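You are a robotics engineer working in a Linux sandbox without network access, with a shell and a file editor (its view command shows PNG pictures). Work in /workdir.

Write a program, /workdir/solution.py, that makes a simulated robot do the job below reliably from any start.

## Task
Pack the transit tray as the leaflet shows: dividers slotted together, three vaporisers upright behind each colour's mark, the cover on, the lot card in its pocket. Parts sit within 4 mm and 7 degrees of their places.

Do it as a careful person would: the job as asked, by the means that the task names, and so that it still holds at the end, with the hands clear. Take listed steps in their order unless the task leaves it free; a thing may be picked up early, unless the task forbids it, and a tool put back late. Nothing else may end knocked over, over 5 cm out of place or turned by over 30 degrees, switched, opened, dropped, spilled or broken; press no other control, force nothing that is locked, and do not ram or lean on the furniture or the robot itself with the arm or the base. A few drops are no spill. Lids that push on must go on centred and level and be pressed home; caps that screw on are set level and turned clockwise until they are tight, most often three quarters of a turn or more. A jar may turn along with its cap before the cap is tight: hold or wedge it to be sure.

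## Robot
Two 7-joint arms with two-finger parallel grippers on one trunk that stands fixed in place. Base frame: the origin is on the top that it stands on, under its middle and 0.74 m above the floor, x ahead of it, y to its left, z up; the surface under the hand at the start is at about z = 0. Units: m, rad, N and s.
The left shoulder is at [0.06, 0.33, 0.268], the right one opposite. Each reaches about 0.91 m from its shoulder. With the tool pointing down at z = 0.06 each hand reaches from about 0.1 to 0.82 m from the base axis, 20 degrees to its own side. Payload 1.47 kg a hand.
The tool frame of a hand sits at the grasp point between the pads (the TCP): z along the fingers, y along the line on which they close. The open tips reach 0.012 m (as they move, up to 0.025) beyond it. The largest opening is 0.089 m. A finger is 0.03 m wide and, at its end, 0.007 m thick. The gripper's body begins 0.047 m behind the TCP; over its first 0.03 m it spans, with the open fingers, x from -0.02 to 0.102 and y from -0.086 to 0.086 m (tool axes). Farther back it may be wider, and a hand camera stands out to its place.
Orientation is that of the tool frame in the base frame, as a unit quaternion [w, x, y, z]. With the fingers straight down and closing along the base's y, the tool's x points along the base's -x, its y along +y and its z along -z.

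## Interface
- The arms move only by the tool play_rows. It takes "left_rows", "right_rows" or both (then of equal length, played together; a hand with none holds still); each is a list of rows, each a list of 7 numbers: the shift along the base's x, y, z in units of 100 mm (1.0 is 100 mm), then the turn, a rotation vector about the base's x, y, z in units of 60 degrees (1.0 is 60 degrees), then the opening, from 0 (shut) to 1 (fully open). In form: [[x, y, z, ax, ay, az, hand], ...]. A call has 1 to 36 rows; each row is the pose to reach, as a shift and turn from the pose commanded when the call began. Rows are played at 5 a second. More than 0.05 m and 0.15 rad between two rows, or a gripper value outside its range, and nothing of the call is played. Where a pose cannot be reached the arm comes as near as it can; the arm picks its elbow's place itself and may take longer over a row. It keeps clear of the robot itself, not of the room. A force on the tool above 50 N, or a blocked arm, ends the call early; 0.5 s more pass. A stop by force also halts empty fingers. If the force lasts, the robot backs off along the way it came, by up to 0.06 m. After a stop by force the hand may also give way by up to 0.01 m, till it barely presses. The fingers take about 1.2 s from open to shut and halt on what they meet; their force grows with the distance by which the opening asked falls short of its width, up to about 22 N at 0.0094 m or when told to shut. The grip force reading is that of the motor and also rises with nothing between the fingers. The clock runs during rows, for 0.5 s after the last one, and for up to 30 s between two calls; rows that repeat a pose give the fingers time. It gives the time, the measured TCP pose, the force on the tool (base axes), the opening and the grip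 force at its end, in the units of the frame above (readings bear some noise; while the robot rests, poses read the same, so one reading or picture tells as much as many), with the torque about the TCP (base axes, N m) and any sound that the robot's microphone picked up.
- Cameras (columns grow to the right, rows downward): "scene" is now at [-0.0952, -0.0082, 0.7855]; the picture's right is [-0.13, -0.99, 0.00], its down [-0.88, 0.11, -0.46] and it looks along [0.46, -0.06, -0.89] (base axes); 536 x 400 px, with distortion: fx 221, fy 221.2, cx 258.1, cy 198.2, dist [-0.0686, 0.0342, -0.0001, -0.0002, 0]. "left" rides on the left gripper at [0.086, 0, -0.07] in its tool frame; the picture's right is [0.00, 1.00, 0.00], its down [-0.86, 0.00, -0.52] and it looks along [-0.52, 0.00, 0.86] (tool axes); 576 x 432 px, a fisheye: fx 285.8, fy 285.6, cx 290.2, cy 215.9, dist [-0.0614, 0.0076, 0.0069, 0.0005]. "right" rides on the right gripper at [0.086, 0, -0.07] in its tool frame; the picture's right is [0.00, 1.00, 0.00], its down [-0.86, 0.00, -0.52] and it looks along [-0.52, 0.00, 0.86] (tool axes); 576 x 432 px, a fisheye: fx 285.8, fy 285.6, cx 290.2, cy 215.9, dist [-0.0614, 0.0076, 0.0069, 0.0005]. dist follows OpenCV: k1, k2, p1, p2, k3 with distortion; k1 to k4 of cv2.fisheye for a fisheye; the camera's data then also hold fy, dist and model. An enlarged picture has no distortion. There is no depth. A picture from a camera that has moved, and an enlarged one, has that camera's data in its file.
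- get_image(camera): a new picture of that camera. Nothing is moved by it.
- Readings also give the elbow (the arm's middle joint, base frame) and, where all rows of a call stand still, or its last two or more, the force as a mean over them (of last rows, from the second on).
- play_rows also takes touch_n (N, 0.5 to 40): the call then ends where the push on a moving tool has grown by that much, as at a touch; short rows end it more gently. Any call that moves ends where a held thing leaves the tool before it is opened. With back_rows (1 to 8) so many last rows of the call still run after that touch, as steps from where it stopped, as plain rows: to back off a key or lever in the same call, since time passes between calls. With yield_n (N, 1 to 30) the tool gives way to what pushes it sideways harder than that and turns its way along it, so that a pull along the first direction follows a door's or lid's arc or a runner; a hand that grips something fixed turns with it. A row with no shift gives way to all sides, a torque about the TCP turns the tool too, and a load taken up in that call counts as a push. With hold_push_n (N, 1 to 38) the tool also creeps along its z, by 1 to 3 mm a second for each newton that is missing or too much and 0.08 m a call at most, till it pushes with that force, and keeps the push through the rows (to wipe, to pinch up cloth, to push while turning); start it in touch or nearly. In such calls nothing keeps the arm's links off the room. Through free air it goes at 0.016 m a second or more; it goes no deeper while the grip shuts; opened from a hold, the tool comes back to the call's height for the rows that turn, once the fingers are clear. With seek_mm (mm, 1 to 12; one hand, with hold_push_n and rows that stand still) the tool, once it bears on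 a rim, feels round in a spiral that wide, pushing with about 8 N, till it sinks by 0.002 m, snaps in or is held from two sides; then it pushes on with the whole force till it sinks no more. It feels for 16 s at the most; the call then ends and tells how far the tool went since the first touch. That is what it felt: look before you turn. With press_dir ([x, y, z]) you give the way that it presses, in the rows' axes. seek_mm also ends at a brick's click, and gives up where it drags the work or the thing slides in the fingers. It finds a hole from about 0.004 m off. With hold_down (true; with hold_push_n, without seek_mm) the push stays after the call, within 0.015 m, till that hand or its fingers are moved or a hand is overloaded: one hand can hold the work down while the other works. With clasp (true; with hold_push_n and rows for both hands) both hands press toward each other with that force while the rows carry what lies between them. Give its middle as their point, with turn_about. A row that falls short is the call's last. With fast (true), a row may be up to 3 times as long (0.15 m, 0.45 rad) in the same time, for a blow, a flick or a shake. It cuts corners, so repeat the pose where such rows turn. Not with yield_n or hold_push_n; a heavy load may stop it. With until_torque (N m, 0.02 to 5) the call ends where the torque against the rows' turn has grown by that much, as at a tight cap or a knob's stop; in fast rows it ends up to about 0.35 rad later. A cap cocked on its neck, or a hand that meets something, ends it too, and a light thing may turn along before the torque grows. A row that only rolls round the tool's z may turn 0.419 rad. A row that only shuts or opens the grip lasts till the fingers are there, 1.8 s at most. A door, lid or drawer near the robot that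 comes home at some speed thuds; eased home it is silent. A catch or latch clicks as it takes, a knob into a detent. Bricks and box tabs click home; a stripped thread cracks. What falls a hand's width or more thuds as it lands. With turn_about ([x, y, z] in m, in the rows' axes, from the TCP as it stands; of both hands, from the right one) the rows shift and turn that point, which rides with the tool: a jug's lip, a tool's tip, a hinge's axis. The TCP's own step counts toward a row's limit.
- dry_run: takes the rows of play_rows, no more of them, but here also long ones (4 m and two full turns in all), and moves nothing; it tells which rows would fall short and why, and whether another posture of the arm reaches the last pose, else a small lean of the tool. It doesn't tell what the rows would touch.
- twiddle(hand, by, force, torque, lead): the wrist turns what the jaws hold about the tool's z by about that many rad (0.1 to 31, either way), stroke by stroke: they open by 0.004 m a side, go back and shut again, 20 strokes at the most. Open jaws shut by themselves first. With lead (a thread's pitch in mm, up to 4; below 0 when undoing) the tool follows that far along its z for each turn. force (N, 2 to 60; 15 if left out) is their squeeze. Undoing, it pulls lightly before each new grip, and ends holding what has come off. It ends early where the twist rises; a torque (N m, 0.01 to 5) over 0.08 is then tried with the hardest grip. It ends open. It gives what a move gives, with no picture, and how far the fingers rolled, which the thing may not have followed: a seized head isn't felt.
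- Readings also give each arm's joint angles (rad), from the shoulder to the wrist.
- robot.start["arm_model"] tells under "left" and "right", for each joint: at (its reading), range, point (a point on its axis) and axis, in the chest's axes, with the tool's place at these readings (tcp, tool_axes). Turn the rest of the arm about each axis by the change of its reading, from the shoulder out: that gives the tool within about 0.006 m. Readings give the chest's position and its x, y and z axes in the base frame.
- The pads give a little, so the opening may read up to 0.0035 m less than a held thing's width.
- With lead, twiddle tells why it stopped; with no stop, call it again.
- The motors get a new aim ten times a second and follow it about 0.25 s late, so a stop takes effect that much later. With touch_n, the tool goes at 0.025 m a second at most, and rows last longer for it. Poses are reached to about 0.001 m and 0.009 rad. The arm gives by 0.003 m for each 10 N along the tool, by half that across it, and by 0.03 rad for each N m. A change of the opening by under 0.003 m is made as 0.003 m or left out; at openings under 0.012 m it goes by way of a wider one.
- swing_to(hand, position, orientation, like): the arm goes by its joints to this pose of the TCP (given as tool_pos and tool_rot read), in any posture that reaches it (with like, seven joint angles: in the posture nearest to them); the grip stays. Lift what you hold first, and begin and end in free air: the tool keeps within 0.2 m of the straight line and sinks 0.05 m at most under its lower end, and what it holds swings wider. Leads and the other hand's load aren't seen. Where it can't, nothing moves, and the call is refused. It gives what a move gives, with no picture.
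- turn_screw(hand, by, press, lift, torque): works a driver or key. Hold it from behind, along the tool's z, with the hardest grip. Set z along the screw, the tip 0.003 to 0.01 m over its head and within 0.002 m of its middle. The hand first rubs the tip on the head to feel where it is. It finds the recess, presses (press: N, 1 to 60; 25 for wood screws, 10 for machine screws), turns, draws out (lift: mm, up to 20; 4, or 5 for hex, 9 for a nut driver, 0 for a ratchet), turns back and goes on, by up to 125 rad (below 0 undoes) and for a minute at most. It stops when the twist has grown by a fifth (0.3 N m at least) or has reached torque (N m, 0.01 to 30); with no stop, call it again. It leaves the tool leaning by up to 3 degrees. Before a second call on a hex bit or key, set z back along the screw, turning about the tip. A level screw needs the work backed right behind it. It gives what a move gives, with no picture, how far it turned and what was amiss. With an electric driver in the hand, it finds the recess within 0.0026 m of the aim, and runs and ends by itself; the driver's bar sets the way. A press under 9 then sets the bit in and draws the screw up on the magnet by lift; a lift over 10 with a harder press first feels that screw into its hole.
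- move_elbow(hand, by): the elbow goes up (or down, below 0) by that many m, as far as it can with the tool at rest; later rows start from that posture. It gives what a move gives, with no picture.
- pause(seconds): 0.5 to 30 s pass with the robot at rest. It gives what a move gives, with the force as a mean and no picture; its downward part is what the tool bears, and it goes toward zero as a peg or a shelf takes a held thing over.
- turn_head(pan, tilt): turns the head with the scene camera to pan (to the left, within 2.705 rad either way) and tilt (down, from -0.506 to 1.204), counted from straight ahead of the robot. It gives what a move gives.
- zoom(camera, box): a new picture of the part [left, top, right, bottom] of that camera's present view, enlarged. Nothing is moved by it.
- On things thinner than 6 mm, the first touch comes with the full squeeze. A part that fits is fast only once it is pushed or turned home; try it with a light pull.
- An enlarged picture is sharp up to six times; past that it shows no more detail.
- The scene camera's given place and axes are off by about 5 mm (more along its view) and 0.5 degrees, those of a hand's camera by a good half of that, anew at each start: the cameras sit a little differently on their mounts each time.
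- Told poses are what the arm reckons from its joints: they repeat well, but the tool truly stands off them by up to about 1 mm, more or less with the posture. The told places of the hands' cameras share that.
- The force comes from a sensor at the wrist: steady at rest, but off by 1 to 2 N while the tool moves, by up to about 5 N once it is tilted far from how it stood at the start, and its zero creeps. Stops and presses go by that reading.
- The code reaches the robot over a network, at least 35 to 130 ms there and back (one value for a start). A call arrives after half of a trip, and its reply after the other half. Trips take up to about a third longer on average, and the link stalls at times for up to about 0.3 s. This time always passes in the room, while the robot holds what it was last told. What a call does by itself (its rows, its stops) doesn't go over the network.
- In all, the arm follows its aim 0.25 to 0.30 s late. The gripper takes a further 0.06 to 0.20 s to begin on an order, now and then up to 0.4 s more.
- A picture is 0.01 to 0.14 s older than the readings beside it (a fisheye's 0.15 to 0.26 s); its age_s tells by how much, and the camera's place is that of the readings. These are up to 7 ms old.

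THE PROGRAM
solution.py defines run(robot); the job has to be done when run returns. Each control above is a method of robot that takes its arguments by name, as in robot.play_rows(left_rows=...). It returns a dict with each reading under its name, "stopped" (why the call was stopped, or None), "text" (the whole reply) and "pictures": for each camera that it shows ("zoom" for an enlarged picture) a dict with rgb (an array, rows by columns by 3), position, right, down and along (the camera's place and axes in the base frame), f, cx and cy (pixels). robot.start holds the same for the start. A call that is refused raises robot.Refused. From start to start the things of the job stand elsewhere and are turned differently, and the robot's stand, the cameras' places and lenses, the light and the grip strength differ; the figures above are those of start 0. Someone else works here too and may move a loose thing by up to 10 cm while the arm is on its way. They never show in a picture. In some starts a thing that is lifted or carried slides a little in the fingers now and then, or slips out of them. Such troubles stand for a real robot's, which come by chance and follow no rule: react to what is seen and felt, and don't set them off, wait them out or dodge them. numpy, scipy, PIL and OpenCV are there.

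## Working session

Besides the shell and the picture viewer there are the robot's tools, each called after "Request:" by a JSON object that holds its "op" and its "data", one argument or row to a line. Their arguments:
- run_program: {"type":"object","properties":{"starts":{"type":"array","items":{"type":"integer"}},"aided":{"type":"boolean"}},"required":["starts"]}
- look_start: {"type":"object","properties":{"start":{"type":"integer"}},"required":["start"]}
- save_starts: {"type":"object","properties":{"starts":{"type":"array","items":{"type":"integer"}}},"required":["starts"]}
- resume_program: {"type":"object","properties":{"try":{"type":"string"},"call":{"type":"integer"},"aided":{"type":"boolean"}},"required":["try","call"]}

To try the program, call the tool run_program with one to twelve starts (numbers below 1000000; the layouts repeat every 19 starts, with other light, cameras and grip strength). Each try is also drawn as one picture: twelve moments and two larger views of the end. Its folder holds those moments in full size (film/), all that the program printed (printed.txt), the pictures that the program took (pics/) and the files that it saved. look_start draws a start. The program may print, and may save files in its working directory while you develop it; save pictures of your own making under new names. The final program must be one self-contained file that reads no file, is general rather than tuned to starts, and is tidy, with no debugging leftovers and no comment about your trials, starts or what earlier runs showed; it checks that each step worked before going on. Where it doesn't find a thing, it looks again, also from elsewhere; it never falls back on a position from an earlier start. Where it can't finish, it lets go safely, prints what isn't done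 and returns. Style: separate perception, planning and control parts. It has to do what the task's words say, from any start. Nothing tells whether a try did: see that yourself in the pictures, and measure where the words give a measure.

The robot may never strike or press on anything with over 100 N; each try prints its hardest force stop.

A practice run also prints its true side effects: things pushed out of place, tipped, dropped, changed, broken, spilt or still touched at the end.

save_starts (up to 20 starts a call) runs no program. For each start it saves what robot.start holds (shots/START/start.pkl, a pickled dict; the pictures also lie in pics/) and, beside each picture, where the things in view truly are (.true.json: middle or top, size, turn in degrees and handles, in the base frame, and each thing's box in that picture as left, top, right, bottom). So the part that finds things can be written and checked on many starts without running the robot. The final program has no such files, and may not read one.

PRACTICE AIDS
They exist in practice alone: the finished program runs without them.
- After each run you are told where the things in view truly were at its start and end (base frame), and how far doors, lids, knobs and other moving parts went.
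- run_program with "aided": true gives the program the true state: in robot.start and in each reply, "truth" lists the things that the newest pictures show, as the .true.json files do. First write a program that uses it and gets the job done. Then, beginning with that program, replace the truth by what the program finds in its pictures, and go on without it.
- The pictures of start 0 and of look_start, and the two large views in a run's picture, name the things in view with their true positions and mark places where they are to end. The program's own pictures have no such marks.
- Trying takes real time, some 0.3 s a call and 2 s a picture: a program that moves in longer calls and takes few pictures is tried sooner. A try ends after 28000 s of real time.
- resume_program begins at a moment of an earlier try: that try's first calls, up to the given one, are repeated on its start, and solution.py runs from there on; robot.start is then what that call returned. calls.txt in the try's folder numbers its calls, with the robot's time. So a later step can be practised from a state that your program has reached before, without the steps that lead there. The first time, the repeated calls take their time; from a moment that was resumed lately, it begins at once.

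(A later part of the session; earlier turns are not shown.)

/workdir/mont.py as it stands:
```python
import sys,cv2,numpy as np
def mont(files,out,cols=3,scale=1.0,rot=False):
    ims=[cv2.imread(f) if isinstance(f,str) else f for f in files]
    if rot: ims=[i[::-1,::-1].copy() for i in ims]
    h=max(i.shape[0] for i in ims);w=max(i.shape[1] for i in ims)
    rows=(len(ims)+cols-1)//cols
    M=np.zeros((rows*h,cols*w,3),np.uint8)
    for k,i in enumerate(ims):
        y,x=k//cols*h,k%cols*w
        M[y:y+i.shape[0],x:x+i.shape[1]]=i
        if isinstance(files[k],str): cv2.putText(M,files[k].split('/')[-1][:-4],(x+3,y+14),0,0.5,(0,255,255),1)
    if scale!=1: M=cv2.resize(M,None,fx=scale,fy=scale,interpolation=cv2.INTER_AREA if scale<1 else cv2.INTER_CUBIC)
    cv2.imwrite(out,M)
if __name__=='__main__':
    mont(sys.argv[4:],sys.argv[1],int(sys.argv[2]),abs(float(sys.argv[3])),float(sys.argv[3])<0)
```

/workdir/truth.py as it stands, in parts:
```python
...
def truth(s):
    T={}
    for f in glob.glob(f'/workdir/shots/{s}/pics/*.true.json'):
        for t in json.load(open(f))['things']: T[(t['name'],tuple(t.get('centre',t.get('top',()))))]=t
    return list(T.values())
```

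```bash
cd /workdir && cat src/e_arm.py src/f_job.py
```

```text
# =============================================================================
# Control: one arm
# =============================================================================

class Setback(Exception):
    """A step did not work out as planned."""


class Arm:
    """Moves one arm by absolute poses and takes pictures with its camera."""

    def __init__(self, robot, side):
        self.robot, self.side = robot, side
        self.plain, self.rolled_over = ArmModel(robot.start, side), ArmModel(robot.start, side, 2.8)
        self.model = self.plain
        self.reply = robot.start
        self.aim, self.opening = self.pose, min(self.width, FULL_OPENING)
        self.mount, self.calibrated = CAMERA_MOUNT, False
        self.lens = Lens(robot.start["pictures"][side])
        self.bench = bench_colour(robot.start["pictures"][side]["rgb"])

    def reading(self, name):
        return np.array(self.reply[f"{self.side}_{name}"], float)

    @property
    def pose(self):
        pose = shift(*1000 * self.reading("tool_pos"))
        pose[:3, :3] = Rotation.from_quat(np.roll(self.reading("tool_rot"), -1)).as_matrix()
        return pose

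    @property
    def width(self):
        return 1000 * float(self.reading("grip_width"))

    def rows(self, poses):
        """Rows for some poses, counted from the pose that is commanded now."""
        rows, before = [], np.zeros(3)
        for pose in poses:
            spin = rotation_between(self.aim, pose)
            other_way = spin * (1 - 2 * np.pi / max(np.linalg.norm(spin), 1e-9))
            before = min(spin, other_way, key=lambda s: np.linalg.norm(s - before))
            rows.append([*(pose[:3, 3] - self.aim[:3, 3]) / 100, *before / np.radians(60),
                         self.opening / FULL_OPENING])
        return {f"{self.side}_rows": np.array(rows).tolist()}

    def follow(self, poses, touch=None):
        """Plays a path; returns why it was stopped, or None."""
        options = {"touch_n": touch} if touch else {}
        for first in range(0, len(poses), 36):
            stretch = poses[first:first + 36]
            self.reply = self.robot.play_rows(**self.rows(stretch), **options)
            if self.reply["stopped"]:
                self.aim = self.pose
                return self.reply["stopped"]
            self.aim = stretch[-1]
            if not touch and distance(self.aim, self.pose) > 1.3:
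                self.aim = self.pose
        return None

    def move(self, pose):
        """Goes to a pose through free air."""
        stopped = self.follow(self.model.path(self.aim, pose))
        if stopped or distance(self.pose, pose) > 8.0:
            raise Setback(f"the {self.side} arm was held up: {stopped}")

    def lower(self, line, start, end, care, touch):
        """Feels its way down through the poses line(height); returns the height that it reaches."""
        stopped = self.follow([line(z) for z in descent(start, end, care)], touch)
        height = (self.pose[:3, 3] - line(0.0)[:3, 3]) @ (line(1.0)[:3, 3] - line(0.0)[:3, 3])
        if stopped:
            self.aim = line(height)
        return height

    def rise(self, z):
        if self.aim[2, 3] < z - 1.0:
            self.move(shift(z=z - self.aim[2, 3]) @ self.aim)

    def retreat(self, z):
        """Lifts the hand clear of the things and then on to a height, as far as the arm allows."""
        self.rise(CLEAR_Z)
        if self.aim[2, 3] < z - 1.0:
            self.follow(self.model.path(self.aim, self.model.overhead(self.aim, z)))

    def swing(self, pose, model):
        """Goes to a pose high over the things, by the joints or else along a path."""
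        like = model.posture(pose)
        if like is None:
            return False
        try:
            self.reply = self.robot.swing_to(
                hand=self.side, position=(pose[:3, 3] / 1000).tolist(),
                orientation=np.roll(Rotation.from_matrix(pose[:3, :3]).as_quat(), 1).tolist(),
                like=np.clip(like, *model.limits.T).tolist())
            self.aim = pose
        except self.robot.Refused:
            if self.reaches([pose]):
                self.follow(self.model.path(self.aim, pose))
        self.model = self.rolled_over if self.reading("joint angles")[4] > 1.8 else self.plain
        arrived = not self.reply["stopped"] and distance(pose, self.pose) < 3.0
        if not arrived:
            self.aim = self.pose
        return arrived

    def travel(self, pose, model=None):
        """Brings the empty hand to a pose over the things; False if it is out of reach."""
        model = model or self.plain
        turned = abs(model.roll(pose) - model.roll(self.aim))
        if distance(self.aim, pose) > 70.0 or turned > 0.5 or model is not self.model:
            self.retreat(TRAVEL_Z)
            if not self.swing(model.overhead(pose, TRAVEL_Z), model):
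                return False
        if distance(self.aim, pose) < 0.5 and np.linalg.norm(rotation_between(self.aim, pose)) < 0.005:
            return True
        if not self.reaches([pose]):
            return False
        self.move(pose)
        return True

    def reaches(self, poses):
        """Whether the arm, from its present posture, can go through some poses in turn."""
        rows = []
        for start, end in zip([self.aim] + poses, poses):
            rows += self.model.path(start, end)[::-1][::5][::-1]
        return "every row is in reach" in self.robot.dry_run(**self.rows(rows[:36]))["text"]

    def grip(self, opening):
        self.opening = opening
        self.reply = self.robot.play_rows(**self.rows([self.aim] * 2))

    def look(self, points=None, lowest=400):
        """A wide view, or one that is enlarged on those of some points above a pixel row."""
        self.reply = self.robot.pause(seconds=0.5)
        if points is None:
            picture = self.robot.get_image(camera=self.side)["pictures"][self.side]
            self.bench = bench_colour(picture["rgb"])
        else:
            pixels = self.lens.project(moved(inverse(self.pose @ self.mount), points))
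            pixels[:, 1] = np.minimum(pixels[:, 1], lowest)
            low, high = pixels.min(0) - 5, pixels.max(0) + 5
            half = np.clip((high - low).max() / 2, 48, self.lens.size[1] / 2)
            middle = np.clip((low + high) / 2, half, self.lens.size - half)
            box = np.rint([*middle - half, *middle + half]).astype(int).tolist()
            picture = self.robot.zoom(camera=self.side, box=box)["pictures"]["zoom"]
        axes = Rotation.from_matrix(np.transpose([picture[k] for k in ("right", "down", "along")]))
        tool = self.pose
        tool[:3, :3] = axes.as_matrix() @ CAMERA_MOUNT[:3, :3].T
        return View(picture, tool, self.width, self.mount, self.bench)


# =============================================================================
# Control: the job
# =============================================================================

SURVEY = {"right": ((400, -420), (270, -420), (250, -160), (400, -160)),
          "left": ((400, 60), (250, 60), (270, 280), (400, 280))}
SURVEY_Z = 340.0
PARKED = {"left": shift(260, 680, 360) @ POINT_DOWN, "right": shift(260, -680, 360) @ POINT_DOWN}
ATTEMPTS = 4                    # for each part
TOUCH = {LONG.name: 10.0, SHORT.name: 10.0, VAPORISER.name: 6.0, COVER.name: 10.0, CARD.name: 3.0}
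SEATED = {LONG.name: 8.0, SHORT.name: 6.0, VAPORISER.name: 12.0, COVER.name: 9.0, CARD.name: 2.5}
PRESS = {LONG.name: 8.0, SHORT.name: 10.0, COVER.name: 25.0}
SLANT = {LONG.name: 0.07, SHORT.name: 0.11}
SLIDE, TOE = 1.4, 4.0
DITHER = ((0, 0), (0, 0), (0.8, 0.5), (-0.8, -0.5), (0.8, -0.8), (-0.8, 0.8))

Load = namedtuple("Load", "arm route")


class Packer:
    def __init__(self, robot):
        self.arms = {side: Arm(robot, side) for side in ("left", "right")}
        self.scene = Scene()
        self.busy = None
        self.load = None

    def note(self, *words):
        pass

    # ---- Taking turns and looking round

    def use(self, side):
        """The arm of that side, with the other one out of its way."""
        for other in self.arms.values():
            if other.side != side and distance(other.aim, PARKED[other.side]) > 20:
                other.retreat(SURVEY_Z)
                if not other.travel(PARKED[other.side]):
                    raise Setback(f"the {other.side} arm can't get out of the way")
        self.busy = side
        return self.arms[side]

    def survey(self):
        """Looks over the bench with both hand cameras and lists what stands where."""
        views = []
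        for side in sorted(SURVEY, key=lambda side: side != self.busy):
            arm, spots = self.use(side), SURVEY[side]
            arm.retreat(SURVEY_Z)
            arm.grip(FULL_OPENING)
            views += [arm.look() for x, y in spots if arm.travel(shift(x, y, SURVEY_Z) @ POINT_DOWN)]
        plan, scene = Plan(views), self.scene
        tray = spot_tray(plan)[1]
        if scene.tray is None or distance(tray, scene.tray) > 12.0:
            scene.tray = tray
        rack, slots = find_plates(views, plan, len(scene.packed(LONG, SHORT)), scene.tray, scene.rack)
        scene.loose = [Part(RACK_ORDER[k], slot(rack, k), slot=k) for k in slots]
        if not scene.packed(COVER):
            scene.loose.append(Part(COVER, spot_cover(plan)[1]))
        for colour in COLOURS:
            missing = 3 - sum(place.colour == colour for place in scene.packed())
            fits = find_vaporisers(views, plan, colour, scene.tray, missing) if missing else []
            scene.loose += [Part(VAPORISER, fit.pose, colour) for fit in fits]
        self.note("survey", views)

    def calibrate(self, arm, known=None):
        """Finds how a hand camera sits, from views of the tray; returns those views."""
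        scene, views, poses = self.scene, [], []
        clutter = scene.blocks(margin=2.0)
        arm.grip(FULL_OPENING)
        for choices in tray_viewpoints(arm.plain, scene):
            if any(arm.travel(pose) for pose in choices[:3]):
                views.append(arm.look(TRAY_BLOCK.at(scene.tray).lattice()))
                poses.append(fit_standing(views[-1], TRAY, scene.tray, clutter, 16.0, lift=12.0).pose)
        if len(views) < (3 if known is None else 1):
            return []
        mount, fit = fit_mount(views, poses, TRAY, clutter, known)
        self.note("calibrate", arm, mount, views, fit)
        if fit.quality < 0.45:
            return []
        scene.tray, arm.mount, arm.calibrated = fit.pose, mount, True
        for view in views:
            view.camera = view.tool @ mount
        return views

    def read_tray(self):
        """Calibrates both cameras on the empty tray and reads its colour marks."""
        scene = self.scene
        first, second = sorted(self.arms, key=lambda s: abs(self.arms[s].plain.polar(scene.tray)[0] - 400))
        views = self.calibrate(self.use(first))
        views += self.calibrate(self.use(second), scene.tray if views else None)
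        if not views:
            raise Setback("it was not seen clearly")
        facing = min(views, key=lambda view: moved(inverse(scene.tray), view.eye)[1])
        marks, clearness = read_marks(facing, scene.tray)
        self.note("marks", marks, clearness)
        if clearness < 0.3:
            raise Setback("the colour marks can't be read")
        scene.places = packing_list(marks)

    # ---- Picking up

    def approach(self, parts, place):
        """Brings a hand over one of some parts, in a posture from which it can take it to its place."""
        scene = self.scene
        fees = {}
        for side, arm in self.arms.items():
            fees[arm.plain] = 0.5 * (side != self.busy) + 6.0 * (not arm.calibrated)
            if arm.plain.polar(scene.tray @ place.seat)[0] < 280.0:
                fees[arm.rolled_over] = fees[arm.plain] + 0.8
        options = [route for part in parts for route in routes(fees, scene, part, place)]
        for route in sorted(options, key=lambda route: route.cost)[:12]:
            arm = self.use(route.model.side)
            release = scene.tray @ route.release
            if arm.travel(route.lookout, route.model) and arm.reaches(
                    [route.grasp, lifted(route.part.pose, route.hold), lifted(release, route.hold),
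                     release @ inverse(route.hold)]):
                self.note("route", route)
                return arm, route
            self.note("refused", route)
        raise Setback("no arm can take it to its place" if parts else "it can't be found")

    def examine(self, arm, part):
        """Measures the pose of the part under the hand."""
        kind = part.kind
        view = arm.look(np.vstack([b.lattice() for b in part.blocks(12.0)]))
        swing = (0.4, 0.1) if kind is VAPORISER else (0.1, 0.025)
        fit = fit_standing(view, kind.shape, part.pose, self.scene.blocks(but=part), 11.0, *swing)
        self.note("examine", view, part, fit)
        if fit.quality < 0.55:
            raise Setback("it is not where it was")
        return fit.pose

    def pick(self, place):
        """Grips a part for a place and lifts it."""
        parts = self.scene.candidates(place)
        for _ in range(3):
            arm, route = self.approach(parts, place)
            if abs(arm.opening - approach_opening(route.width)) > 1.0:
                arm.grip(approach_opening(route.width))
            part, expected = route.part, route.part.pose
            part.pose, parts = self.examine(arm, part), [part]
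            if abs(wrap(heading(part.pose) - heading(expected))) < 0.25:
                break
        grasp, kind = part.pose @ inverse(route.hold), part.kind
        depth = kind.height - kind.grip_z
        arm.move(shift(z=max(depth + 12.0, 125.0 - kind.grip_z)) @ grasp)
        if arm.lower(lambda z: shift(z=z) @ grasp, arm.aim[2, 3] - grasp[2, 3], 0.0, (depth,), 4.0) > 2.0:
            raise Setback("the fingers met something above it")
        arm.grip(0.0)
        self.note("gripped", arm.width, arm.reading("grasp_force"), arm.reading("force"))
        if not -1.0 < arm.width - route.width < 2.0:
            arm.grip(approach_opening(route.width))
            raise Setback("the fingers missed it")
        self.scene.loose.remove(part)
        if part.slot is not None:
            self.scene.rack = part.pose @ inverse(slot(np.eye(4), part.slot))
        self.load = Load(arm, route)
        arm.move(lifted(part.pose, route.hold))

    # ---- Putting in

    def sight(self, arm, kind, hold):
        """Measures, in one picture, the held part and the tray under it; returns the hold."""
        scene = self.scene
        held = [b.at(arm.pose @ hold) for b in bulk(kind)]
        view = arm.look(np.vstack([b.lattice() for b in held + [TRAY_BLOCK.at(scene.tray)]]), 300)
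        part = fit_held(view, kind, hold)
        if kind is COVER:
            shape, clutter = LOAD, [bulk(COVER, 1.0)[1].at(view.tool @ part.pose)]
        else:
            shape = scene.outline()
            clutter = scene.blocks(margin=1.5) + [b.at(view.tool @ part.pose) for b in bulk(kind, 0.7)]
        tray = fit_standing(view, shape, scene.tray, clutter, 4.0, 0.03, 0.015)
        if tray.quality < 0.5 and kind is not COVER:
            tray = fit_standing(view, shape, scene.tray, clutter, 14.0)
        self.note("sight", view, kind, hold, part, tray, clutter, shape)
        if part.quality < 0.3:
            raise Setback("it does not sit in the fingers as it should")
        if tray.quality < (0.3 if kind is COVER else 0.4):
            raise Setback("the tray is not where it was")
        if kind is not COVER or distance(tray.pose, scene.tray) > 2.5:
            scene.tray = tray.pose
        return part.pose

    def lead_in(self, arm, place, goal, hold):
        """Leads a divider into its grooves, one end first; returns its height over the goal, or None."""
        kind, level = place.kind, GROOVE_TOP - place.release[2, 3]
        tilt = SLANT[kind.name]

        def tool(slide, share, z):
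            return goal @ slanted(kind, level, slide, tilt * share, TOE - z) @ inverse(hold)

        touchdown = RIM - GROOVE_TOP + TOE
        start = place.guides[0] - level + TOE + 5.0
        arm.move(tool(-SLIDE, 1.0, start))
        z = arm.lower(lambda z: tool(-SLIDE, 1.0, z), start, 0.0, (start - 5.0, touchdown, 1.0), 8.0)
        self.note("toe", bool(arm.reply["stopped"]), arm, goal, hold)
        if z > TOE - 1.0:
            return None
        z = z + 1.0 if arm.reply["stopped"] else 0.0
        arm.follow([tool(slide, 1.0, z) for slide in np.linspace(-SLIDE, SLIDE, 4)])
        self.note("slid", False, arm, goal, hold)
        stopped = arm.follow([tool(SLIDE + 0.4 * t, 1.0 - t, z) for t in np.linspace(0.1, 1.0, 10)], 9.0)
        self.note("heel", bool(stopped), arm, goal, hold)
        return None if stopped else level - TOE + z

    def insert(self, place):
        """Lowers the held part into its place, and tries anew where it catches."""
        (arm, route), scene, kind = self.load, self.scene, place.kind
        divider = kind in (LONG, SHORT)
        arm.move(lifted(scene.tray @ route.release, route.hold))
        hold = self.sight(arm, kind, route.hold)
        height, poised = CARRY_Z - route.release[2, 3], place.guides[0] + 12.0
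        overshoot = 0.0 if kind in (SHORT, CARD) else 2.5
        for attempt, (dx, dy) in enumerate(DITHER):
            def line(z):
                return scene.tray @ route.release @ shift(dx, dy, z) @ inverse(hold)

            arm.move(line(height))
            if attempt or divider:
                if height > poised and arm.lower(line, height, poised, (), TOUCH[kind.name]) > poised + 2:
                    raise Setback("something is in its way")
                height, hold = poised, self.sight(arm, kind, hold)
                arm.move(line(height))
            if divider:
                height = self.lead_in(arm, place, line(0.0) @ hold, hold)
                dx += SLIDE
            if height is not None:
                left = arm.lower(line, height, -overshoot, place.guides[divider:] + (0.0,), TOUCH[kind.name])
                self.note("lowered", bool(arm.reply["stopped"]), arm, line(0.0) @ hold, hold)
                if left < SEATED[kind.name]:
                    return
            height = poised
            arm.rise(line(height)[2, 3])
        raise Setback("it does not go in")

    def let_go(self):
        (arm, route), self.load = self.load, None
        arm.grip(route.width + 6.0)
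        away = arm.aim @ route.hold
        arm.move(away @ shift(z=max(50.0, CLEAR_Z - arm.aim[2, 3])) @ inverse(route.hold))

    def put_back(self):
        """Sets the held part down where it was taken from."""
        arm, route = self.load

        def line(z):
            return route.part.pose @ shift(z=z) @ inverse(route.hold)

        height = CARRY_Z - route.part.pose[2, 3]
        arm.rise(line(height)[2, 3])
        arm.move(line(height))
        arm.lower(line, height, -2.0, (14.0, 0.0), 4.0)
        self.let_go()

    def press(self, arm, pose, force):
        """Presses down with shut fingers, whose tips should come to rest at a pose."""
        tool = pose @ shift(z=FINGERTIP) @ POINT_DOWN
        arm.grip(0.0)
        arm.move(shift(z=arm.aim[2, 3] - tool[2, 3]) @ tool)
        start = arm.aim[2, 3] - tool[2, 3]
        left = arm.lower(lambda z: shift(z=z) @ tool, start, -1.5 - 0.3 * force, (12.0, 6.0, 0.0, -6.0), force)
        self.note("pressed", bool(arm.reply["stopped"]), left, arm.reading("force"))
        arm.rise(tool[2, 3] + start)
        return left

    def right_card(self, arm):
        """Tips the leaning card upright with the side of the shut fingers and presses it home."""
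        def fingers(edge, z):
            return self.scene.tray @ shift(edge + 16.0, 0, z + FINGERTIP) @ POINT_DOWN

        top = FLOOR + CARD.height
        arm.grip(0.0)
        if not arm.travel(fingers(POCKET_X + 22.0, 135.0), arm.model):
            raise Setback("the card is out of reach")
        self.note("card", arm.look(block((90, 125), 40, (0, 70)).at(self.scene.tray).lattice()), [])
        arm.lower(lambda z: fingers(POCKET_X + 22.0, z), 135.0, top + 3.0, (), 4.0)
        stopped = arm.follow([fingers(edge, top + 3.0) for edge in np.linspace(POCKET_X + 21, POCKET_X + 2.5, 14)], 4.0)
        self.note("tipped", bool(stopped), arm.reading("force"))
        arm.rise(top + 25.0 + FINGERTIP)
        self.press(arm, self.scene.tray @ shift(POCKET_X + 12.0, 0, top), 5.0)
        arm.rise(CLEAR_Z)

    def confirm(self, arm, place):
        scene = self.scene
        seat = scene.tray @ place.seat
        view = arm.look(np.vstack([b.at(seat).lattice() for b in bulk(place.kind, 10.0)]))
        clutter = scene.blocks(but=place, margin=1.0) + [b.at(scene.tray) for b in TRAY.solids]
        fit = fit_standing(view, place.kind.shape, seat, clutter, 4.0, 0.03, 0.03)
        self.note("confirm", view, place, fit, clutter)

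    def transfer(self, place):
        """Takes a part to its place and checks that it sits there."""
        self.pick(place)
        arm, route = self.load
        self.insert(place)
        self.let_go()
        if place.kind.name in PRESS:
            top = self.scene.tray @ place.seat @ shift(z=place.kind.height)
            if abs(wrap(heading(top) - heading(arm.aim))) > np.pi / 2:
                top = top @ turn(z=np.pi)
            if self.press(arm, top, PRESS[place.kind.name]) > 3.5:
                raise Setback("it does not sit right down")
        if place.kind is CARD:
            self.right_card(arm)
        self.confirm(arm, place)
        place.filled = True

    # ---- The job, step by step

    def free_hands(self):
        """Puts back what is held and lifts the hands over the things."""
        if self.load and self.load.arm.width > self.load.route.width - 1.0:
            self.put_back()
        self.load = None
        for arm in self.arms.values():
            arm.retreat(SURVEY_Z)

    def persist(self, what, step, surveyed=True):
        """Carries out a step; after a setback it looks the bench over and tries again."""
        for _ in range(ATTEMPTS):
            try:
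                if not surveyed:
                    self.free_hands()
                    self.survey()
                step()
                return True
            except Setback as setback:
                print(f"{what}: {setback}")
                self.note("SETBACK", str(setback))
                surveyed = False
        return False

    def work(self):
        if self.persist("tray", self.read_tray, surveyed=False):
            self.fill()
        try:
            self.free_hands()
        except Setback as setback:
            print(setback)

    def fill(self):
        for place in self.scene.places:
            if not place.filled:
                self.note("start", place)
                if not self.persist(place, lambda: self.transfer(place)):
                    print("not done:", place)
                    return


def run(robot):
    Packer(robot).work()
```

```bash
cd /workdir && cat src/z_dev.py; cat t26.py; cat dev.py; cat resume.py; cat build.sh; cat t8.py; cat t20.py; ls
```

```text
# ---------------- development recorder (not part of the final program)
import pickle as _pk, time as _tm, traceback as _tb, base64 as _b64
np.set_printoptions(precision=1, suppress=True, linewidth=200)
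_LOG = open("log.txt", "w")
_REC = []
_ST = {"calls": 0, "t": 0.0, "pic": 0}
def _p(*a): print(f"[{_ST['calls']:4d} {_ST['t']:6.1f}]", *a, file=_LOG, flush=True)
def _xyt(p): return np.r_[p[:2, 3], np.degrees(heading(p))]
def _tw(p): return np.r_[p[:3, 3], np.degrees(rotation_between(np.eye(4), p))]
def _over(view, items, text):
    im = np.clip(view.rgb[:, :, ::-1] * 1.15, 0, 255).astype(np.uint8)
    for shape, pose, clutter in items:
        pts, px, nr, scale = visible_edges(view, shape, inverse(view.camera) @ pose, view.hand + list(clutter))
        if not len(px): continue
        off, _ = nearest_edges(view, px, nr, max(1.8, 0.6 * np.median(scale)))
        for (u, v), o, s in zip(px, off, scale):
            cv2.circle(im, (int(u * 16), int(v * 16)), 14, (0, 255, 0) if abs(o) < max(0.7, 0.35 * s) else (0, 0, 255), -1, cv2.LINE_AA, 4)
    cv2.putText(im, f"{_ST['calls']} {text}", (3, 14), 0, 0.5, (0, 255, 255), 1)
    cv2.imwrite(f"o{_ST['calls']:04d}_{text.split()[0]}{len(_REC)}.jpg", im)
def _rec(tag, view, **kw):
    _REC.append(dict(tag=tag, call=_ST["calls"], pic=view.meta, tool=view.tool, camera=view.camera, opening=view.opening, bench=view.bench, truth=_ST.get("truth"), **kw))
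_oldinit = View.__init__
def _vinit(self, picture, tool, opening, mount, bench):
    _oldinit(self, picture, tool, opening, mount, bench)
    self.meta = dict(picture, rgb=cv2.imencode(".png", picture["rgb"])[1].tobytes()); self.opening = opening
View.__init__ = _vinit
def _state(P):
    return dict(tray=P.scene.tray, rack=P.scene.rack, busy=P.busy, loose=[(p.kind.name, p.pose, p.colour, p.slot) for p in P.scene.loose],
                marks=[p.colour for p in P.scene.places if p.colour][::3], filled=[p.filled for p in P.scene.places],
                arms={s: dict(mount=a.mount, calibrated=a.calibrated, aim=a.aim, opening=a.opening, bench=a.bench) for s, a in P.arms.items()})
def _note(self, what, *a):
    if what == "calibrate":
        arm, mount, views, fit = a
        _p(what, arm.side, len(views), "mount", _tw(inverse(CAMERA_MOUNT) @ mount), "tray", _xyt(fit.pose), "q %.2f" % fit.quality)
        for v in views:
            v.camera = v.tool @ mount; _rec("cal", v, state=_state(self)); _over(v, [(TRAY, fit.pose, self.scene.blocks(margin=2))], "cal")
    elif what == "examine":
        view, part, fit = a
        _p(what, part.colour, part.kind.name, _xyt(fit.pose), "moved", _xyt(fit.pose) - _xyt(part.pose), "q %.2f" % fit.quality)
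        _rec(what, view, kind=part.kind.name, colour=part.colour, guess=part.pose, fit=tuple(fit), state=_state(self))
        _over(view, [(part.kind.shape, fit.pose, self.scene.blocks(but=part))], "examine %.2f" % fit.quality)
    elif what == "sight":
        view, kind, hold, part, tray, clutter, shape = a
        _p(what, "hold", _tw(inverse(hold) @ part.pose), "q %.2f" % part.quality, "tray", _xyt(inverse(self.scene.tray) @ tray.pose), "q %.2f" % tray.quality)
        _rec(what, view, kind=kind.name, hold=hold, part=tuple(part), tray=tuple(tray), state=_state(self))
        if _ST.get("truth") is not None:
            arm = self.load.arm; wide = arm.look(); _rec("wide", wide, kind=kind.name, hold=self.load.route.hold, state=_state(self))
            c = moved(view.tool @ self.load.route.hold, (0, 0, kind.height / 2))
            for t in _ST["truth"]:
                at = np.array(t.get("centre", t.get("top"))) * 1e3
                if np.linalg.norm(at - c) < 25: _p("  TRUTH", t["name"], (view.tool @ self.load.route.hold)[:3, :3].T @ (at - c), t.get("size"))
        _over(view, [(kind.shape, view.tool @ part.pose, []), (shape, tray.pose, clutter)], "sight %.2f %.2f" % (part.quality, tray.quality))
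    elif what in ("toe", "slid", "heel", "lowered"):
        st, arm, goal, hold = a; R = (goal[:3, :3]).T
        _p(" ", what, "STOP" if st else "", "at", _tw(inverse(goal) @ arm.pose @ hold), "F", R @ arm.reading("force"), "T", R @ arm.reading("wrist_torque") * 100, "w %.1f" % arm.width)
    elif what == "confirm":
        view, place, fit, clutter = a
        _p(what, _xyt(inverse(self.scene.tray @ place.seat) @ fit.pose), "q %.2f" % fit.quality)
        _rec(what, view, place=self.scene.places.index(place), fit=tuple(fit), state=_state(self))
        _over(view, [(place.kind.shape, fit.pose, clutter)], "confirm %.2f" % fit.quality)
    elif what == "survey":
        _p(what, len(a[0]), "tray", _xyt(self.scene.tray), " ".join("%s(%.0f,%.0f)" % ((p.colour or p.kind.name)[0], *p.pose[:2, 3]) for p in self.scene.loose))
        for v in a[0]: _rec(what, v, state=_state(self))
    elif what == "start":
        _p("=====", a[0]); _REC.append(dict(tag="state", call=_ST["calls"], state=_state(self)))
    elif what in ("refused", "route"):
        r = a[0]; _p(what, r.model.side, r.model.forearm, "cost %.1f" % r.cost, "w", r.width, "grasp", _xyt(r.grasp), "tilt %.0f" % np.degrees(np.arccos(-r.grasp[2, 2])), _ST.get("dry", "")[:200] if what == "refused" else "")
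    elif a and isinstance(a[0], View):
        _rec(what, a[0], state=_state(self)); _over(a[0], a[1], what); _p(what, *a[2:])
    else:
        _p(what, *[("%.1f" % x if isinstance(x, float) else x) for x in a])
Packer.note = _note
class _Spy:
    def __init__(s, r): s._r = r; s.start = r.start; s.Refused = r.Refused
    def __getattr__(s, n):
        f = getattr(s._r, n)
        def g(**k):
            try: o = f(**k)
            except s._r.Refused as e:
                _ST["dry"] = str(e); _p("REFUSED", n, str(e)[:200]); raise
            _ST["calls"] += 1; _ST["t"] = o.get("time_s", _ST["t"])
            if n == "dry_run":
                _ST["dry"] = o["text"]
                if "every row is in reach" not in o["text"]: _p("DRY", list(k), " ".join(o["text"].split())[:330])
            if n == "play_rows" and "short" in o["text"] and not o.get("stopped"): _p("SHORT", [l for l in o["text"].split("\n") if "short" in l][0][:200])
            if n in ("zoom", "get_image") and "truth" in o: _ST["truth"] = o["truth"].get("things") if isinstance(o["truth"], dict) else o["truth"]
            if o.get("stopped") and "as much as was asked" not in str(o["stopped"]): _p("STOP", n, o["stopped"])
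            if n != "dry_run" and ("sound" in o["text"].lower() or "heard" in o["text"].lower()): _p("SOUND", [l for l in o["text"].split("\n") if "sound" in l.lower() or "heard" in l.lower()])
            return o
        return g
def _resume(robot):
    st, first, call = _pk.loads(_b64.b64decode(RESUME))
    _ST["calls"] = call
    _REC.append(dict(tag="first", start={**first, "pictures": {k: dict(v) for k, v in first["pictures"].items()}}))
    for side in ("left", "right"): first["pictures"][side]["rgb"] = np.zeros((432, 576, 3), np.uint8)
    robot.start = {**first, **{k: v for k, v in robot.start.items() if k != "pictures"}, "arm_model": first["arm_model"]}
    P = Packer(robot); K = {k.name: k for k in (LONG, SHORT, CARD, VAPORISER, COVER)}
    P.scene.tray, P.busy = np.array(st["tray"]), st["busy"]
    P.scene.loose = [Part(K[n], np.array(p), *c) for n, p, *c in st["loose"]]; P.scene.rack = None if st.get("rack") is None else np.array(st["rack"]); P.scene.places = packing_list(st["marks"])
    for p, f in zip(P.scene.places, st["filled"]): p.filled = f
    for side, d in st["arms"].items():
        for k, v in d.items(): setattr(P.arms[side], k, np.array(v) if isinstance(v, list) else v)
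        if P.arms[side].reading("joint angles")[4] > 1.8: P.arms[side].model = P.arms[side].rolled_over
    RESUME_HOOK(P)
def _snap(P, name, point, half=45):
    """zoomed head camera picture round a point"""
    robot = P.arms["left"].robot
    if "scene" not in _ST: _ST["scene"] = robot.get_image(camera="scene")["pictures"]["scene"]
    p = _ST["scene"]; d = np.array(point) / 1e3 - p["position"]
    u, v = p["cx"] + p["f"] * (d @ p["right"]) / (d @ p["along"]), p["cy"] + p["f"] * (d @ p["down"]) / (d @ p["along"])
    im = robot.zoom(camera="scene", box=[int(u - half), int(v - half * .75), int(u + half), int(v + half * .75)])["pictures"]["zoom"]["rgb"]
    cv2.imwrite(f"x{_ST['calls']:04d}_{name}.jpg", im[:, :, ::-1])
def RESUME_HOOK(P): P.fill()
RESUME = ""
_run = run
def run(robot):
    t0 = _tm.time()
    if not RESUME: _REC.append(dict(tag="first", start={**robot.start, "pictures": {k: dict(v, rgb=None) for k, v in robot.start["pictures"].items()}}))
    try:
        if RESUME: _resume(_Spy(robot))
        else: _run(_Spy(robot))
    except Exception:
        _p(_tb.format_exc()); print(_tb.format_exc().strip().split("\n")[-1])
    _p("end; real %.0f s" % (_tm.time() - t0))
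    _pk.dump(_REC, open("rec.pkl", "wb"))
from dev import *
def known_blocks(sc,rack):
    return sc.blocks(margin=3.0)+[b.at(sc.tray) for b in TRAY.solids]+[RACK_BLOCK.at(rack)]+[block((x-r,x+r),(y-r,y+r),(0,300)) for x,y,r in PILLARS]
CASES=[('015_start38',573,VAPORISER,'teal'),('016_start75',563,VAPORISER,'white'),('010_start20',160,LONG,''),('010_start26',121,LONG,''),('010_start36',198,SHORT,'')]
if __name__=='__main__':
  for run,call,kind,col in CASES:
    R=recs(run,'survey');calls=sorted(set(r['call'] for r in R));r0=[r for r in R if r['call']==calls[0]];V0=[rview(r) for r in r0];s0=rscene(r0[0])
    rack=spot_racks(Plan(V0),0,s0.tray)[0]
    rs=[r for r in R if r['call']==call];V=[rview(r) for r in rs];sc=rscene(rs[0]);first=len(sc.packed(LONG,SHORT))
    sc.loose=[p for p in sc.loose if p.kind in(VAPORISER,COVER)]+[Part(RACK_ORDER[k],slot(rack,k)) for k in range(first+(kind is not VAPORISER),6)]
    alike=[b for p in sc.loose+[Part(q.kind,sc.tray@q.seat,q.colour) for q in sc.packed()] if paint(p.kind,p.colour)==paint(kind,col) for b in p.blocks(3.0)]
    t=time.time();K=known_blocks(sc,rack)
    H=Hull(V,paint(kind,col),K,alike,block((20,620),(sc.tray[1,3]-400,sc.tray[1,3]+520),(0,135)),4.0);print(run,'hull %.1fs'%(time.time()-t))
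    best=None
    for b in H.blobs(10):
        t=time.time();L=H.lay(kind,b);s,p=L[0]
        if s<0.25: print('  blob',b,'%.2f'%s);continue
        mid=moved(p,(0,0,kind.height/2));near=sorted((v for v in V if v.shows(mid)),key=lambda v:np.linalg.norm(v.eye-mid))[:3]
        F=[fit_lying(near,kind,p,K) for s,p in L[:4]];f=max(F,key=lambda f:f.quality)
        print('  blob',b,'%.2f'%s,'mid',moved(f.pose,(0,0,kind.height/2)),'z',f.pose[:3,2],['%.2f/%.2f'%(s,f.quality) for (s,p),f in zip(L,F)],'%.1fs'%(time.time()-t))
        if best is None or f.quality>best[0].quality: best=f,near,mid
    f,near,mid=best
    ims=[]
    for v in near:
        im=overlay(v,[(kind.shape,f.pose,K)],3.0);u,w=(v.project(mid)*3).astype(int);im=cv2.copyMakeBorder(im,200,200,200,200,0);ims.append(im[w:w+400,u:u+400][40:-40,40:-40])
    cv2.imwrite(f'v/f_{run}.png',np.vstack(ims))
  cv2.imwrite('v/m.jpg',np.hstack([cv2.imread(f'v/f_{c[0]}.png') for c in CASES]))
import glob,pickle,sys,time,types,json,os
import numpy as np,cv2,mont
src=''.join(open(f).read() for f in sorted(glob.glob('/workdir/src/[a-y]_*.py')))
open('/workdir/core.py','w').write(src)
from core import *
np.set_printoptions(precision=2,suppress=True,linewidth=200)
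def tool_of(pic,pos):
    C=np.eye(4);C[:3,:3]=Rotation.from_matrix(np.c_[pic['right'],pic['down'],pic['along']]).as_matrix()
    T=C@inverse(CAMERA_MOUNT);T[:3,3]=np.array(pos)*1e3;return T
def survey_views(s):
    return [View(p,tool_of(p,st[c+'_tool_pos']),st[c+'_grip_width']*1e3,CAMERA_MOUNT,bench_colour(p['rgb'])) for c,p,st in pickle.load(open(f'/workdir/runs/006_start{s}/log.pkl','rb'))]
def xyt(p): return np.r_[p[:2,3],np.degrees(heading(p))]
def overlay(view,items,sc=1.0,gain=1.2,text=''):
    im=cv2.resize(np.clip(view.rgb[:,:,::-1]*float(gain),0,255).astype(np.uint8),None,fx=sc,fy=sc,interpolation=cv2.INTER_CUBIC)
    for shape,pose,clutter in items:
        pts,px,nr,scale=visible_edges(view,shape,inverse(view.camera)@pose,view.hand+list(clutter))
        if not len(px): continue
        off,_=nearest_edges(view,px,nr,max(1.8,0.6*np.median(scale)))
        for (u,v),o,s in zip((px+0.5)*sc-0.5,off,scale):
            cv2.circle(im,(int(u*16),int(v*16)),16,(0,255,0) if abs(o)<max(0.7,0.35*s) else (0,0,255),-1,cv2.LINE_AA,4)
    cv2.putText(im,text,(3,14),0,0.5,(0,255,255),1)
    return im

KINDS={k.name:k for k in(LONG,SHORT,CARD,VAPORISER,COVER)}
def recs(run,tag=None): return [r for r in pickle.load(open(f'/workdir/runs/{run}/rec.pkl','rb')) if tag is None or r['tag'] in tag.split(',')]
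def rview(r,mount=None):
    p=dict(r['pic'],rgb=cv2.imdecode(np.frombuffer(r['pic']['rgb'],np.uint8),1))
    return View(p,r['tool'],r['opening'],inverse(r['tool'])@r['camera'] if mount is None else mount,r['bench'])
def rscene(r):
    st=r['state'];sc=Scene();sc.tray=st['tray'];sc.loose=[Part(KINDS[n],p,*c) for n,p,*c in st['loose']];sc.rack=st.get('rack')
    if st['marks']:
        sc.places=packing_list(st['marks'])
        for p,f in zip(sc.places,st['filled']): p.filled=f
    return sc
def tw(p): return np.r_[p[:3,3],np.degrees(rotation_between(np.eye(4),p))]
"""usage: resume.py RUN (pK | CALL) [hook.py] -> builds solution.py to resume at place K or at a call"""
import sys,pickle,base64,subprocess,numpy as np,os
run,k=sys.argv[1],sys.argv[2];R=pickle.load(open(f'runs/{run}/rec.pkl','rb'))
first=[r for r in R if r['tag']=='first'][0]['start']
if k[0]=='p': r=[r for r in R if r['tag']=='state' and sum(r['state']['filled'])==int(k[1:])][0];call=r['call']
else:
    call=int(k);r=[r for r in R if 'state' in r and r['call']<=call][-1]
    for d in r['state']['arms'].values(): d.pop('aim')
def plain(x):
    if isinstance(x,dict): return {a:plain(b) for a,b in x.items()}
    if isinstance(x,(list,tuple)): return [plain(a) for a in x]
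    return x.tolist() if isinstance(x,(np.ndarray,np.generic)) else x
subprocess.run('./build.sh');s=open('solution.py').read()
s=s.replace('RESUME = ""','RESUME = "%s"'%base64.b64encode(pickle.dumps((plain(r['state']),plain(first),call))).decode())
if len(sys.argv)>3: s+='\n'+open(sys.argv[3]).read()
open('solution.py','w').write(s);print('resume at call',call)
#!/bin/bash
cd /workdir && cat src/[a-y]_*.py src/z_dev.py > solution.py && python3 -c "import ast;ast.parse(open('solution.py').read())" && wc -l solution.py
from dev import *
from truth import truth
for s in range(19):
    st=pickle.load(open(f'shots/{s}/start.pkl','rb'));M=[ArmModel(st,x) for x in('left','right')];T=truth(s);sc=Scene()
    K={k.name:k for k in(LONG,SHORT,CARD,VAPORISER)}
    for t in T:
        p=on_table(t['centre'][0]*1e3,t['centre'][1]*1e3,np.radians(t['yaw']))
        if 'tray' in t['name']: sc.tray=p@shift(-7)
        elif 'vapor' in t['name']: sc.loose.append(Part(VAPORISER,p,t['name'].split()[0]))
        elif t['name'] in K: sc.loose.append(Part(K[t['name']],shift(z=3.9)@p))
    sc.loose.sort(key=lambda p:p.pose[0,3]);sc.places=packing_list(COLOURS);out=[];busy='right';t0=time.time()
    for pl in sc.places:
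        part=next((p for p in sc.loose if p.kind is pl.kind and p.colour==pl.colour),None)
        if part is None: continue
        R=sorted(routes({m:0.5*(m.side!=busy)+0.8*bool(m.forearm) for m in M+[ArmModel(st,m.side,2.8) for m in M if m.polar(sc.tray@pl.seat)[0]<280]},sc,part,pl),key=lambda r:r.cost);sc.loose.remove(part)
        if not R: out.append('NONE(%s)'%pl);continue
        r=R[0];busy=r.model.side;tl=np.degrees(np.arccos(min(1,-r.grasp[2,2])))
        out.append('%s%.1f%s%s'%(r.model.side[0].upper() if r.model.forearm else r.model.side[0],r.cost,'W' if r.width>20 else '','p%.0f'%tl if tl>1 else ''))
    print(s,' '.join(out),'| cal',[[len(c) for c in tray_viewpoints(m,sc)] for m in M],'%.0fs'%(time.time()-t0))
from dev import *
from truth import truth
def scene_of(s):
    T=truth(s);sc=Scene();K={k.name:k for k in(LONG,SHORT,CARD,VAPORISER)}
    for t in T:
        p=on_table(t['centre'][0]*1e3,t['centre'][1]*1e3,np.radians(t['yaw']))
        if 'tray' in t['name']: sc.tray=p@shift(-7)
        elif 'vapor' in t['name']: sc.loose.append(Part(VAPORISER,p,t['name'].split()[0]))
        elif t['name'] in K: sc.loose.append(Part(K[t['name']],shift(z=3.9)@p))
    sc.loose.sort(key=lambda p:p.pose[0,3]);sc.places=packing_list(COLOURS);return sc
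if __name__=='__main__':
  for s,ip,k in ((15,4,4),(15,3,3),(9,18,5),(1,18,5)):
    st=pickle.load(open(f'shots/{s}/start.pkl','rb'));sc=scene_of(s);pl=sc.places[ip];part=[p for p in sc.loose if p.kind is not VAPORISER][k]
    print('==',s,pl)
    for m in [ArmModel(st,'right'),ArmModel(st,'right',2.8),ArmModel(st,'left')]:
        for c,w,g in grasps(part.kind):
            print(m.side,m.forearm,'grasp',m.posture(part.pose@g),'%.1f %.1f'%(m.strain(part.pose@g),m.strain(lifted(part.pose,inverse(g)))))
            for r in releases(sc,pl)[:1]: print('       rel',m.posture(r@g),'%.1f %.1f'%(m.strain(r@g),m.strain(lifted(r,inverse(g)))),'clear %.0f'%clearance(r@g,w,[]))
build.sh
core.py
dev.py
e1.py
e2.py
e3.py
e4.py
e5.py
e6.py
e7.py
e8.py
ed.py
explore1.py
fitlib.py
h1.py
h2.py
h3.py
h_lim.py
k1.py
k2.py
lib0.py
m1.py
m2.py
m3.py
m4.py
m5.py
m6.py
m7.py
m8.py
mont.py
pics
resume.py
runs
shots
showlog.py
solution.py
src
start0
summ.py
t1.py
t10.py
t11.py
t12.py
t13.py
t14.py
t15.py
t16.py
t17.py
t18.py
t19.py
t2.py
t20.py
t21.py
t22.py
t23.py
t24.py
t25.py
t26.py
t3.py
t4.py
t5.py
t6.py
t7.py
t8.py
t9.py
traypar.pkl
truth.py
v
```

```bash
cd /workdir && ls runs | tr '\n' ' '; ls runs/016_start75 | head -5; ls runs/016_start75/film; cat h3.py | head -30; cat truth.py; python3 - <<'E'
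from truth import truth
for t in truth(0): print(t['name'],[round(x*1e3) for x in t['centre']],t.get('yaw'),t.get('size'))
E
```

```text
002_start1 003_start0 004_start0 005_start0 006_start0 006_start1 006_start13 006_start14 006_start15 006_start16 006_start17 006_start3 006_start4 006_start5 006_start6 006_start9 007_start15 008_start0 008_start15 009_start0 009_start15 009_start4 010_start19 010_start20 010_start21 010_start22 010_start23 010_start25 010_start26 010_start28 010_start30 010_start32 010_start33 010_start36 011_start19 012_start19 013_start25 013_start32 014_start13 014_start14 015_start38 015_start39 015_start41 015_start42 015_start44 015_start47 015_start49 015_start51 015_start52 015_start53 015_start54 015_start55 016_start60 016_start61 016_start62 016_start63 016_start64 016_start65 016_start67 016_start69 016_start70 016_start72 016_start74 016_start75 calls.txt
film
film.png
log.txt
o0054_cal10.jpg
00_0s.png
01_34s.png
02_77s.png
03_120s.png
04_184s.png
05_254s.png
06_320s.png
07_445s.png
08_637s.png
09_826s.png
10_944s.png
11_1064s.png
def _run(robot):
    P=Packer(robot);R,L=P.arms['right'],P.arms['left']
    tr=robot.start['truth'];tr=tr.get('things') if isinstance(tr,dict) else tr
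    t=[t for t in tr if t['name']=='transit tray'][0];tray=on_table(t['centre'][0]*1e3,t['centre'][1]*1e3,np.radians(t['yaw']))@shift(-7)
    near=min([tray@shift(0,s*14.3) for s in(1,-1)],key=lambda p:R.model.polar(p)[0])
    def J(a,tag,want=None):
        a.reply=robot.pause(seconds=0.5)
        _p(tag,np.round(a.reading('joint angles'),2).tolist(),'elbow',a.reading('elbow')*1e3,'' if want is None else _tw(inverse(want)@a.pose))
    def swing(a,pose,like):
        try: a.reply=robot.swing_to(hand=a.side,position=(pose[:3,3]/1000).tolist(),orientation=np.roll(Rotation.from_matrix(pose[:3,:3]).as_quat(),1).tolist(),like=np.clip(like,*a.model.limits.T).tolist());a.aim=pose;return True
        except robot.Refused: return False
    P.use('right');R.grip(0.)
    for aside in (2.8,-2.8):
      for flip in (0,np.pi):
        top=on_table(390,-275,heading(tray)+flip,300)@POINT_DOWN
        like=R.model.posture(top,aside);_p('--- aside',aside,'flip',flip,like)
        if like is None or not swing(R,top,like): continue
        J(R,'top',top)
        try:
            R.move(shift(z=-150)@top);J(R,'low',R.aim)
            at=lambda z,p=0.,x=0.:near@turn(z=flip)@shift(x,0,z)@turn(y=p)@POINT_DOWN
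            R.move(at(180));J(R,'over',at(180))
            R.move(at(90));J(R,'90',at(90))
            R.move(at(80,0.07));J(R,'tilt',at(80,.07))
            R.follow([at(80,.07,x) for x in(1,2,3,3)]);J(R,'slide',at(80,.07,3))
            R.follow([at(80-6*t,.07*(1-t),3) for t in np.linspace(.1,1,10)],8.);J(R,'level',at(74,0,3))
            R.lower(lambda z:at(z),74,48,(),8.);J(R,'48',at(48))
            R.move(at(180));R.rise(300)
        except Setback as e: _p(e);R.rise(300)
    for park in ((260,-680,360),(60,-680,360),(-120,-620,360),(420,-560,360)):
import json,glob
def truth(s):
    T={}
    for f in glob.glob(f'/workdir/shots/{s}/pics/*.true.json'):
        for t in json.load(open(f))['things']: T[(t['name'],tuple(t.get('centre',t.get('top',()))))]=t
    return list(T.values())
transit tray [286, -68, 19] -86.0 [0.207, 0.108, 0.038]
long divider [379, -56, 27] -91.0 [0.176, 0.003, 0.046]
long divider [403, -57, 27] -91.0 [0.176, 0.003, 0.046]
short divider [427, -57, 27] -91.0 [0.091, 0.003, 0.046]
short divider [451, -57, 27] -91.0 [0.091, 0.003, 0.046]
short divider [475, -57, 27] -91.0 [0.091, 0.003, 0.046]
lot card [499, -58, 30] -91.0 [0.06, 0.002, 0.052]
pink vaporiser [500, 184, 55] -63.0 [0.038, 0.024, 0.109]
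pink vaporiser [354, 175, 55] -67.0 [0.038, 0.024, 0.109]
pink vaporiser [120, 176, 55] -114.0 [0.038, 0.024, 0.109]
orange vaporiser [431, 159, 55] -120.0 [0.038, 0.024, 0.109]
orange vaporiser [130, 44, 55] -59.0 [0.038, 0.024, 0.109]
orange vaporiser [127, 111, 55] 14.0 [0.038, 0.024, 0.109]
white vaporiser [217, 146, 55] -90.0 [0.038, 0.024, 0.109]
white vaporiser [492, 28, 55] -108.0 [0.038, 0.024, 0.109]
white vaporiser [473, 94, 55] -88.0 [0.038, 0.024, 0.109]
```

View /workdir/start0/pics/000_right.png

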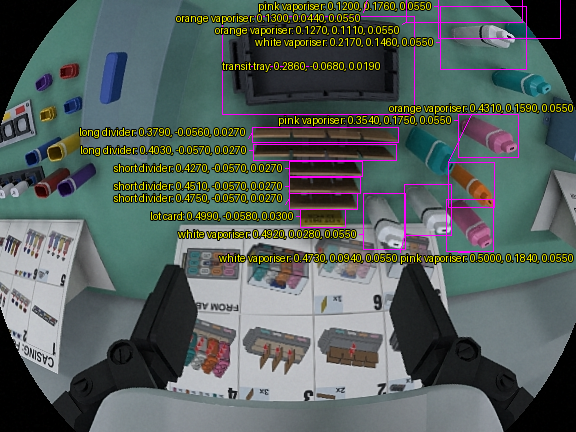

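```bash
cd /workdir && cat t21.py; python3 mont.py v/m.jpg 2 1.3 runs/015_start38/film/02*.png runs/015_start38/film/06*.png runs/016_start75/film/02*.png runs/016_start75/film/11*.png; python3 -c "
import cv2;print(cv2.imread('v/m.jpg').shape)"
```

```text
from dev import *
run=sys.argv[1];call=int(sys.argv[2])
R=[r for r in recs(run,'survey') if r['call']==call]
print(len(R),sorted(set(r['call'] for r in recs(run,'survey'))))
fs=[]
for i,r in enumerate(R):
    v=rview(r);cv2.imwrite(f'v/s{i}.png',v.rgb[:,:,::-1]);fs.append(f'v/s{i}.png');print(i,xyt(v.tool))
os.system('python3 mont.py v/m.jpg 4 0.8 '+' '.join(fs))
(1040, 1664, 3)
```

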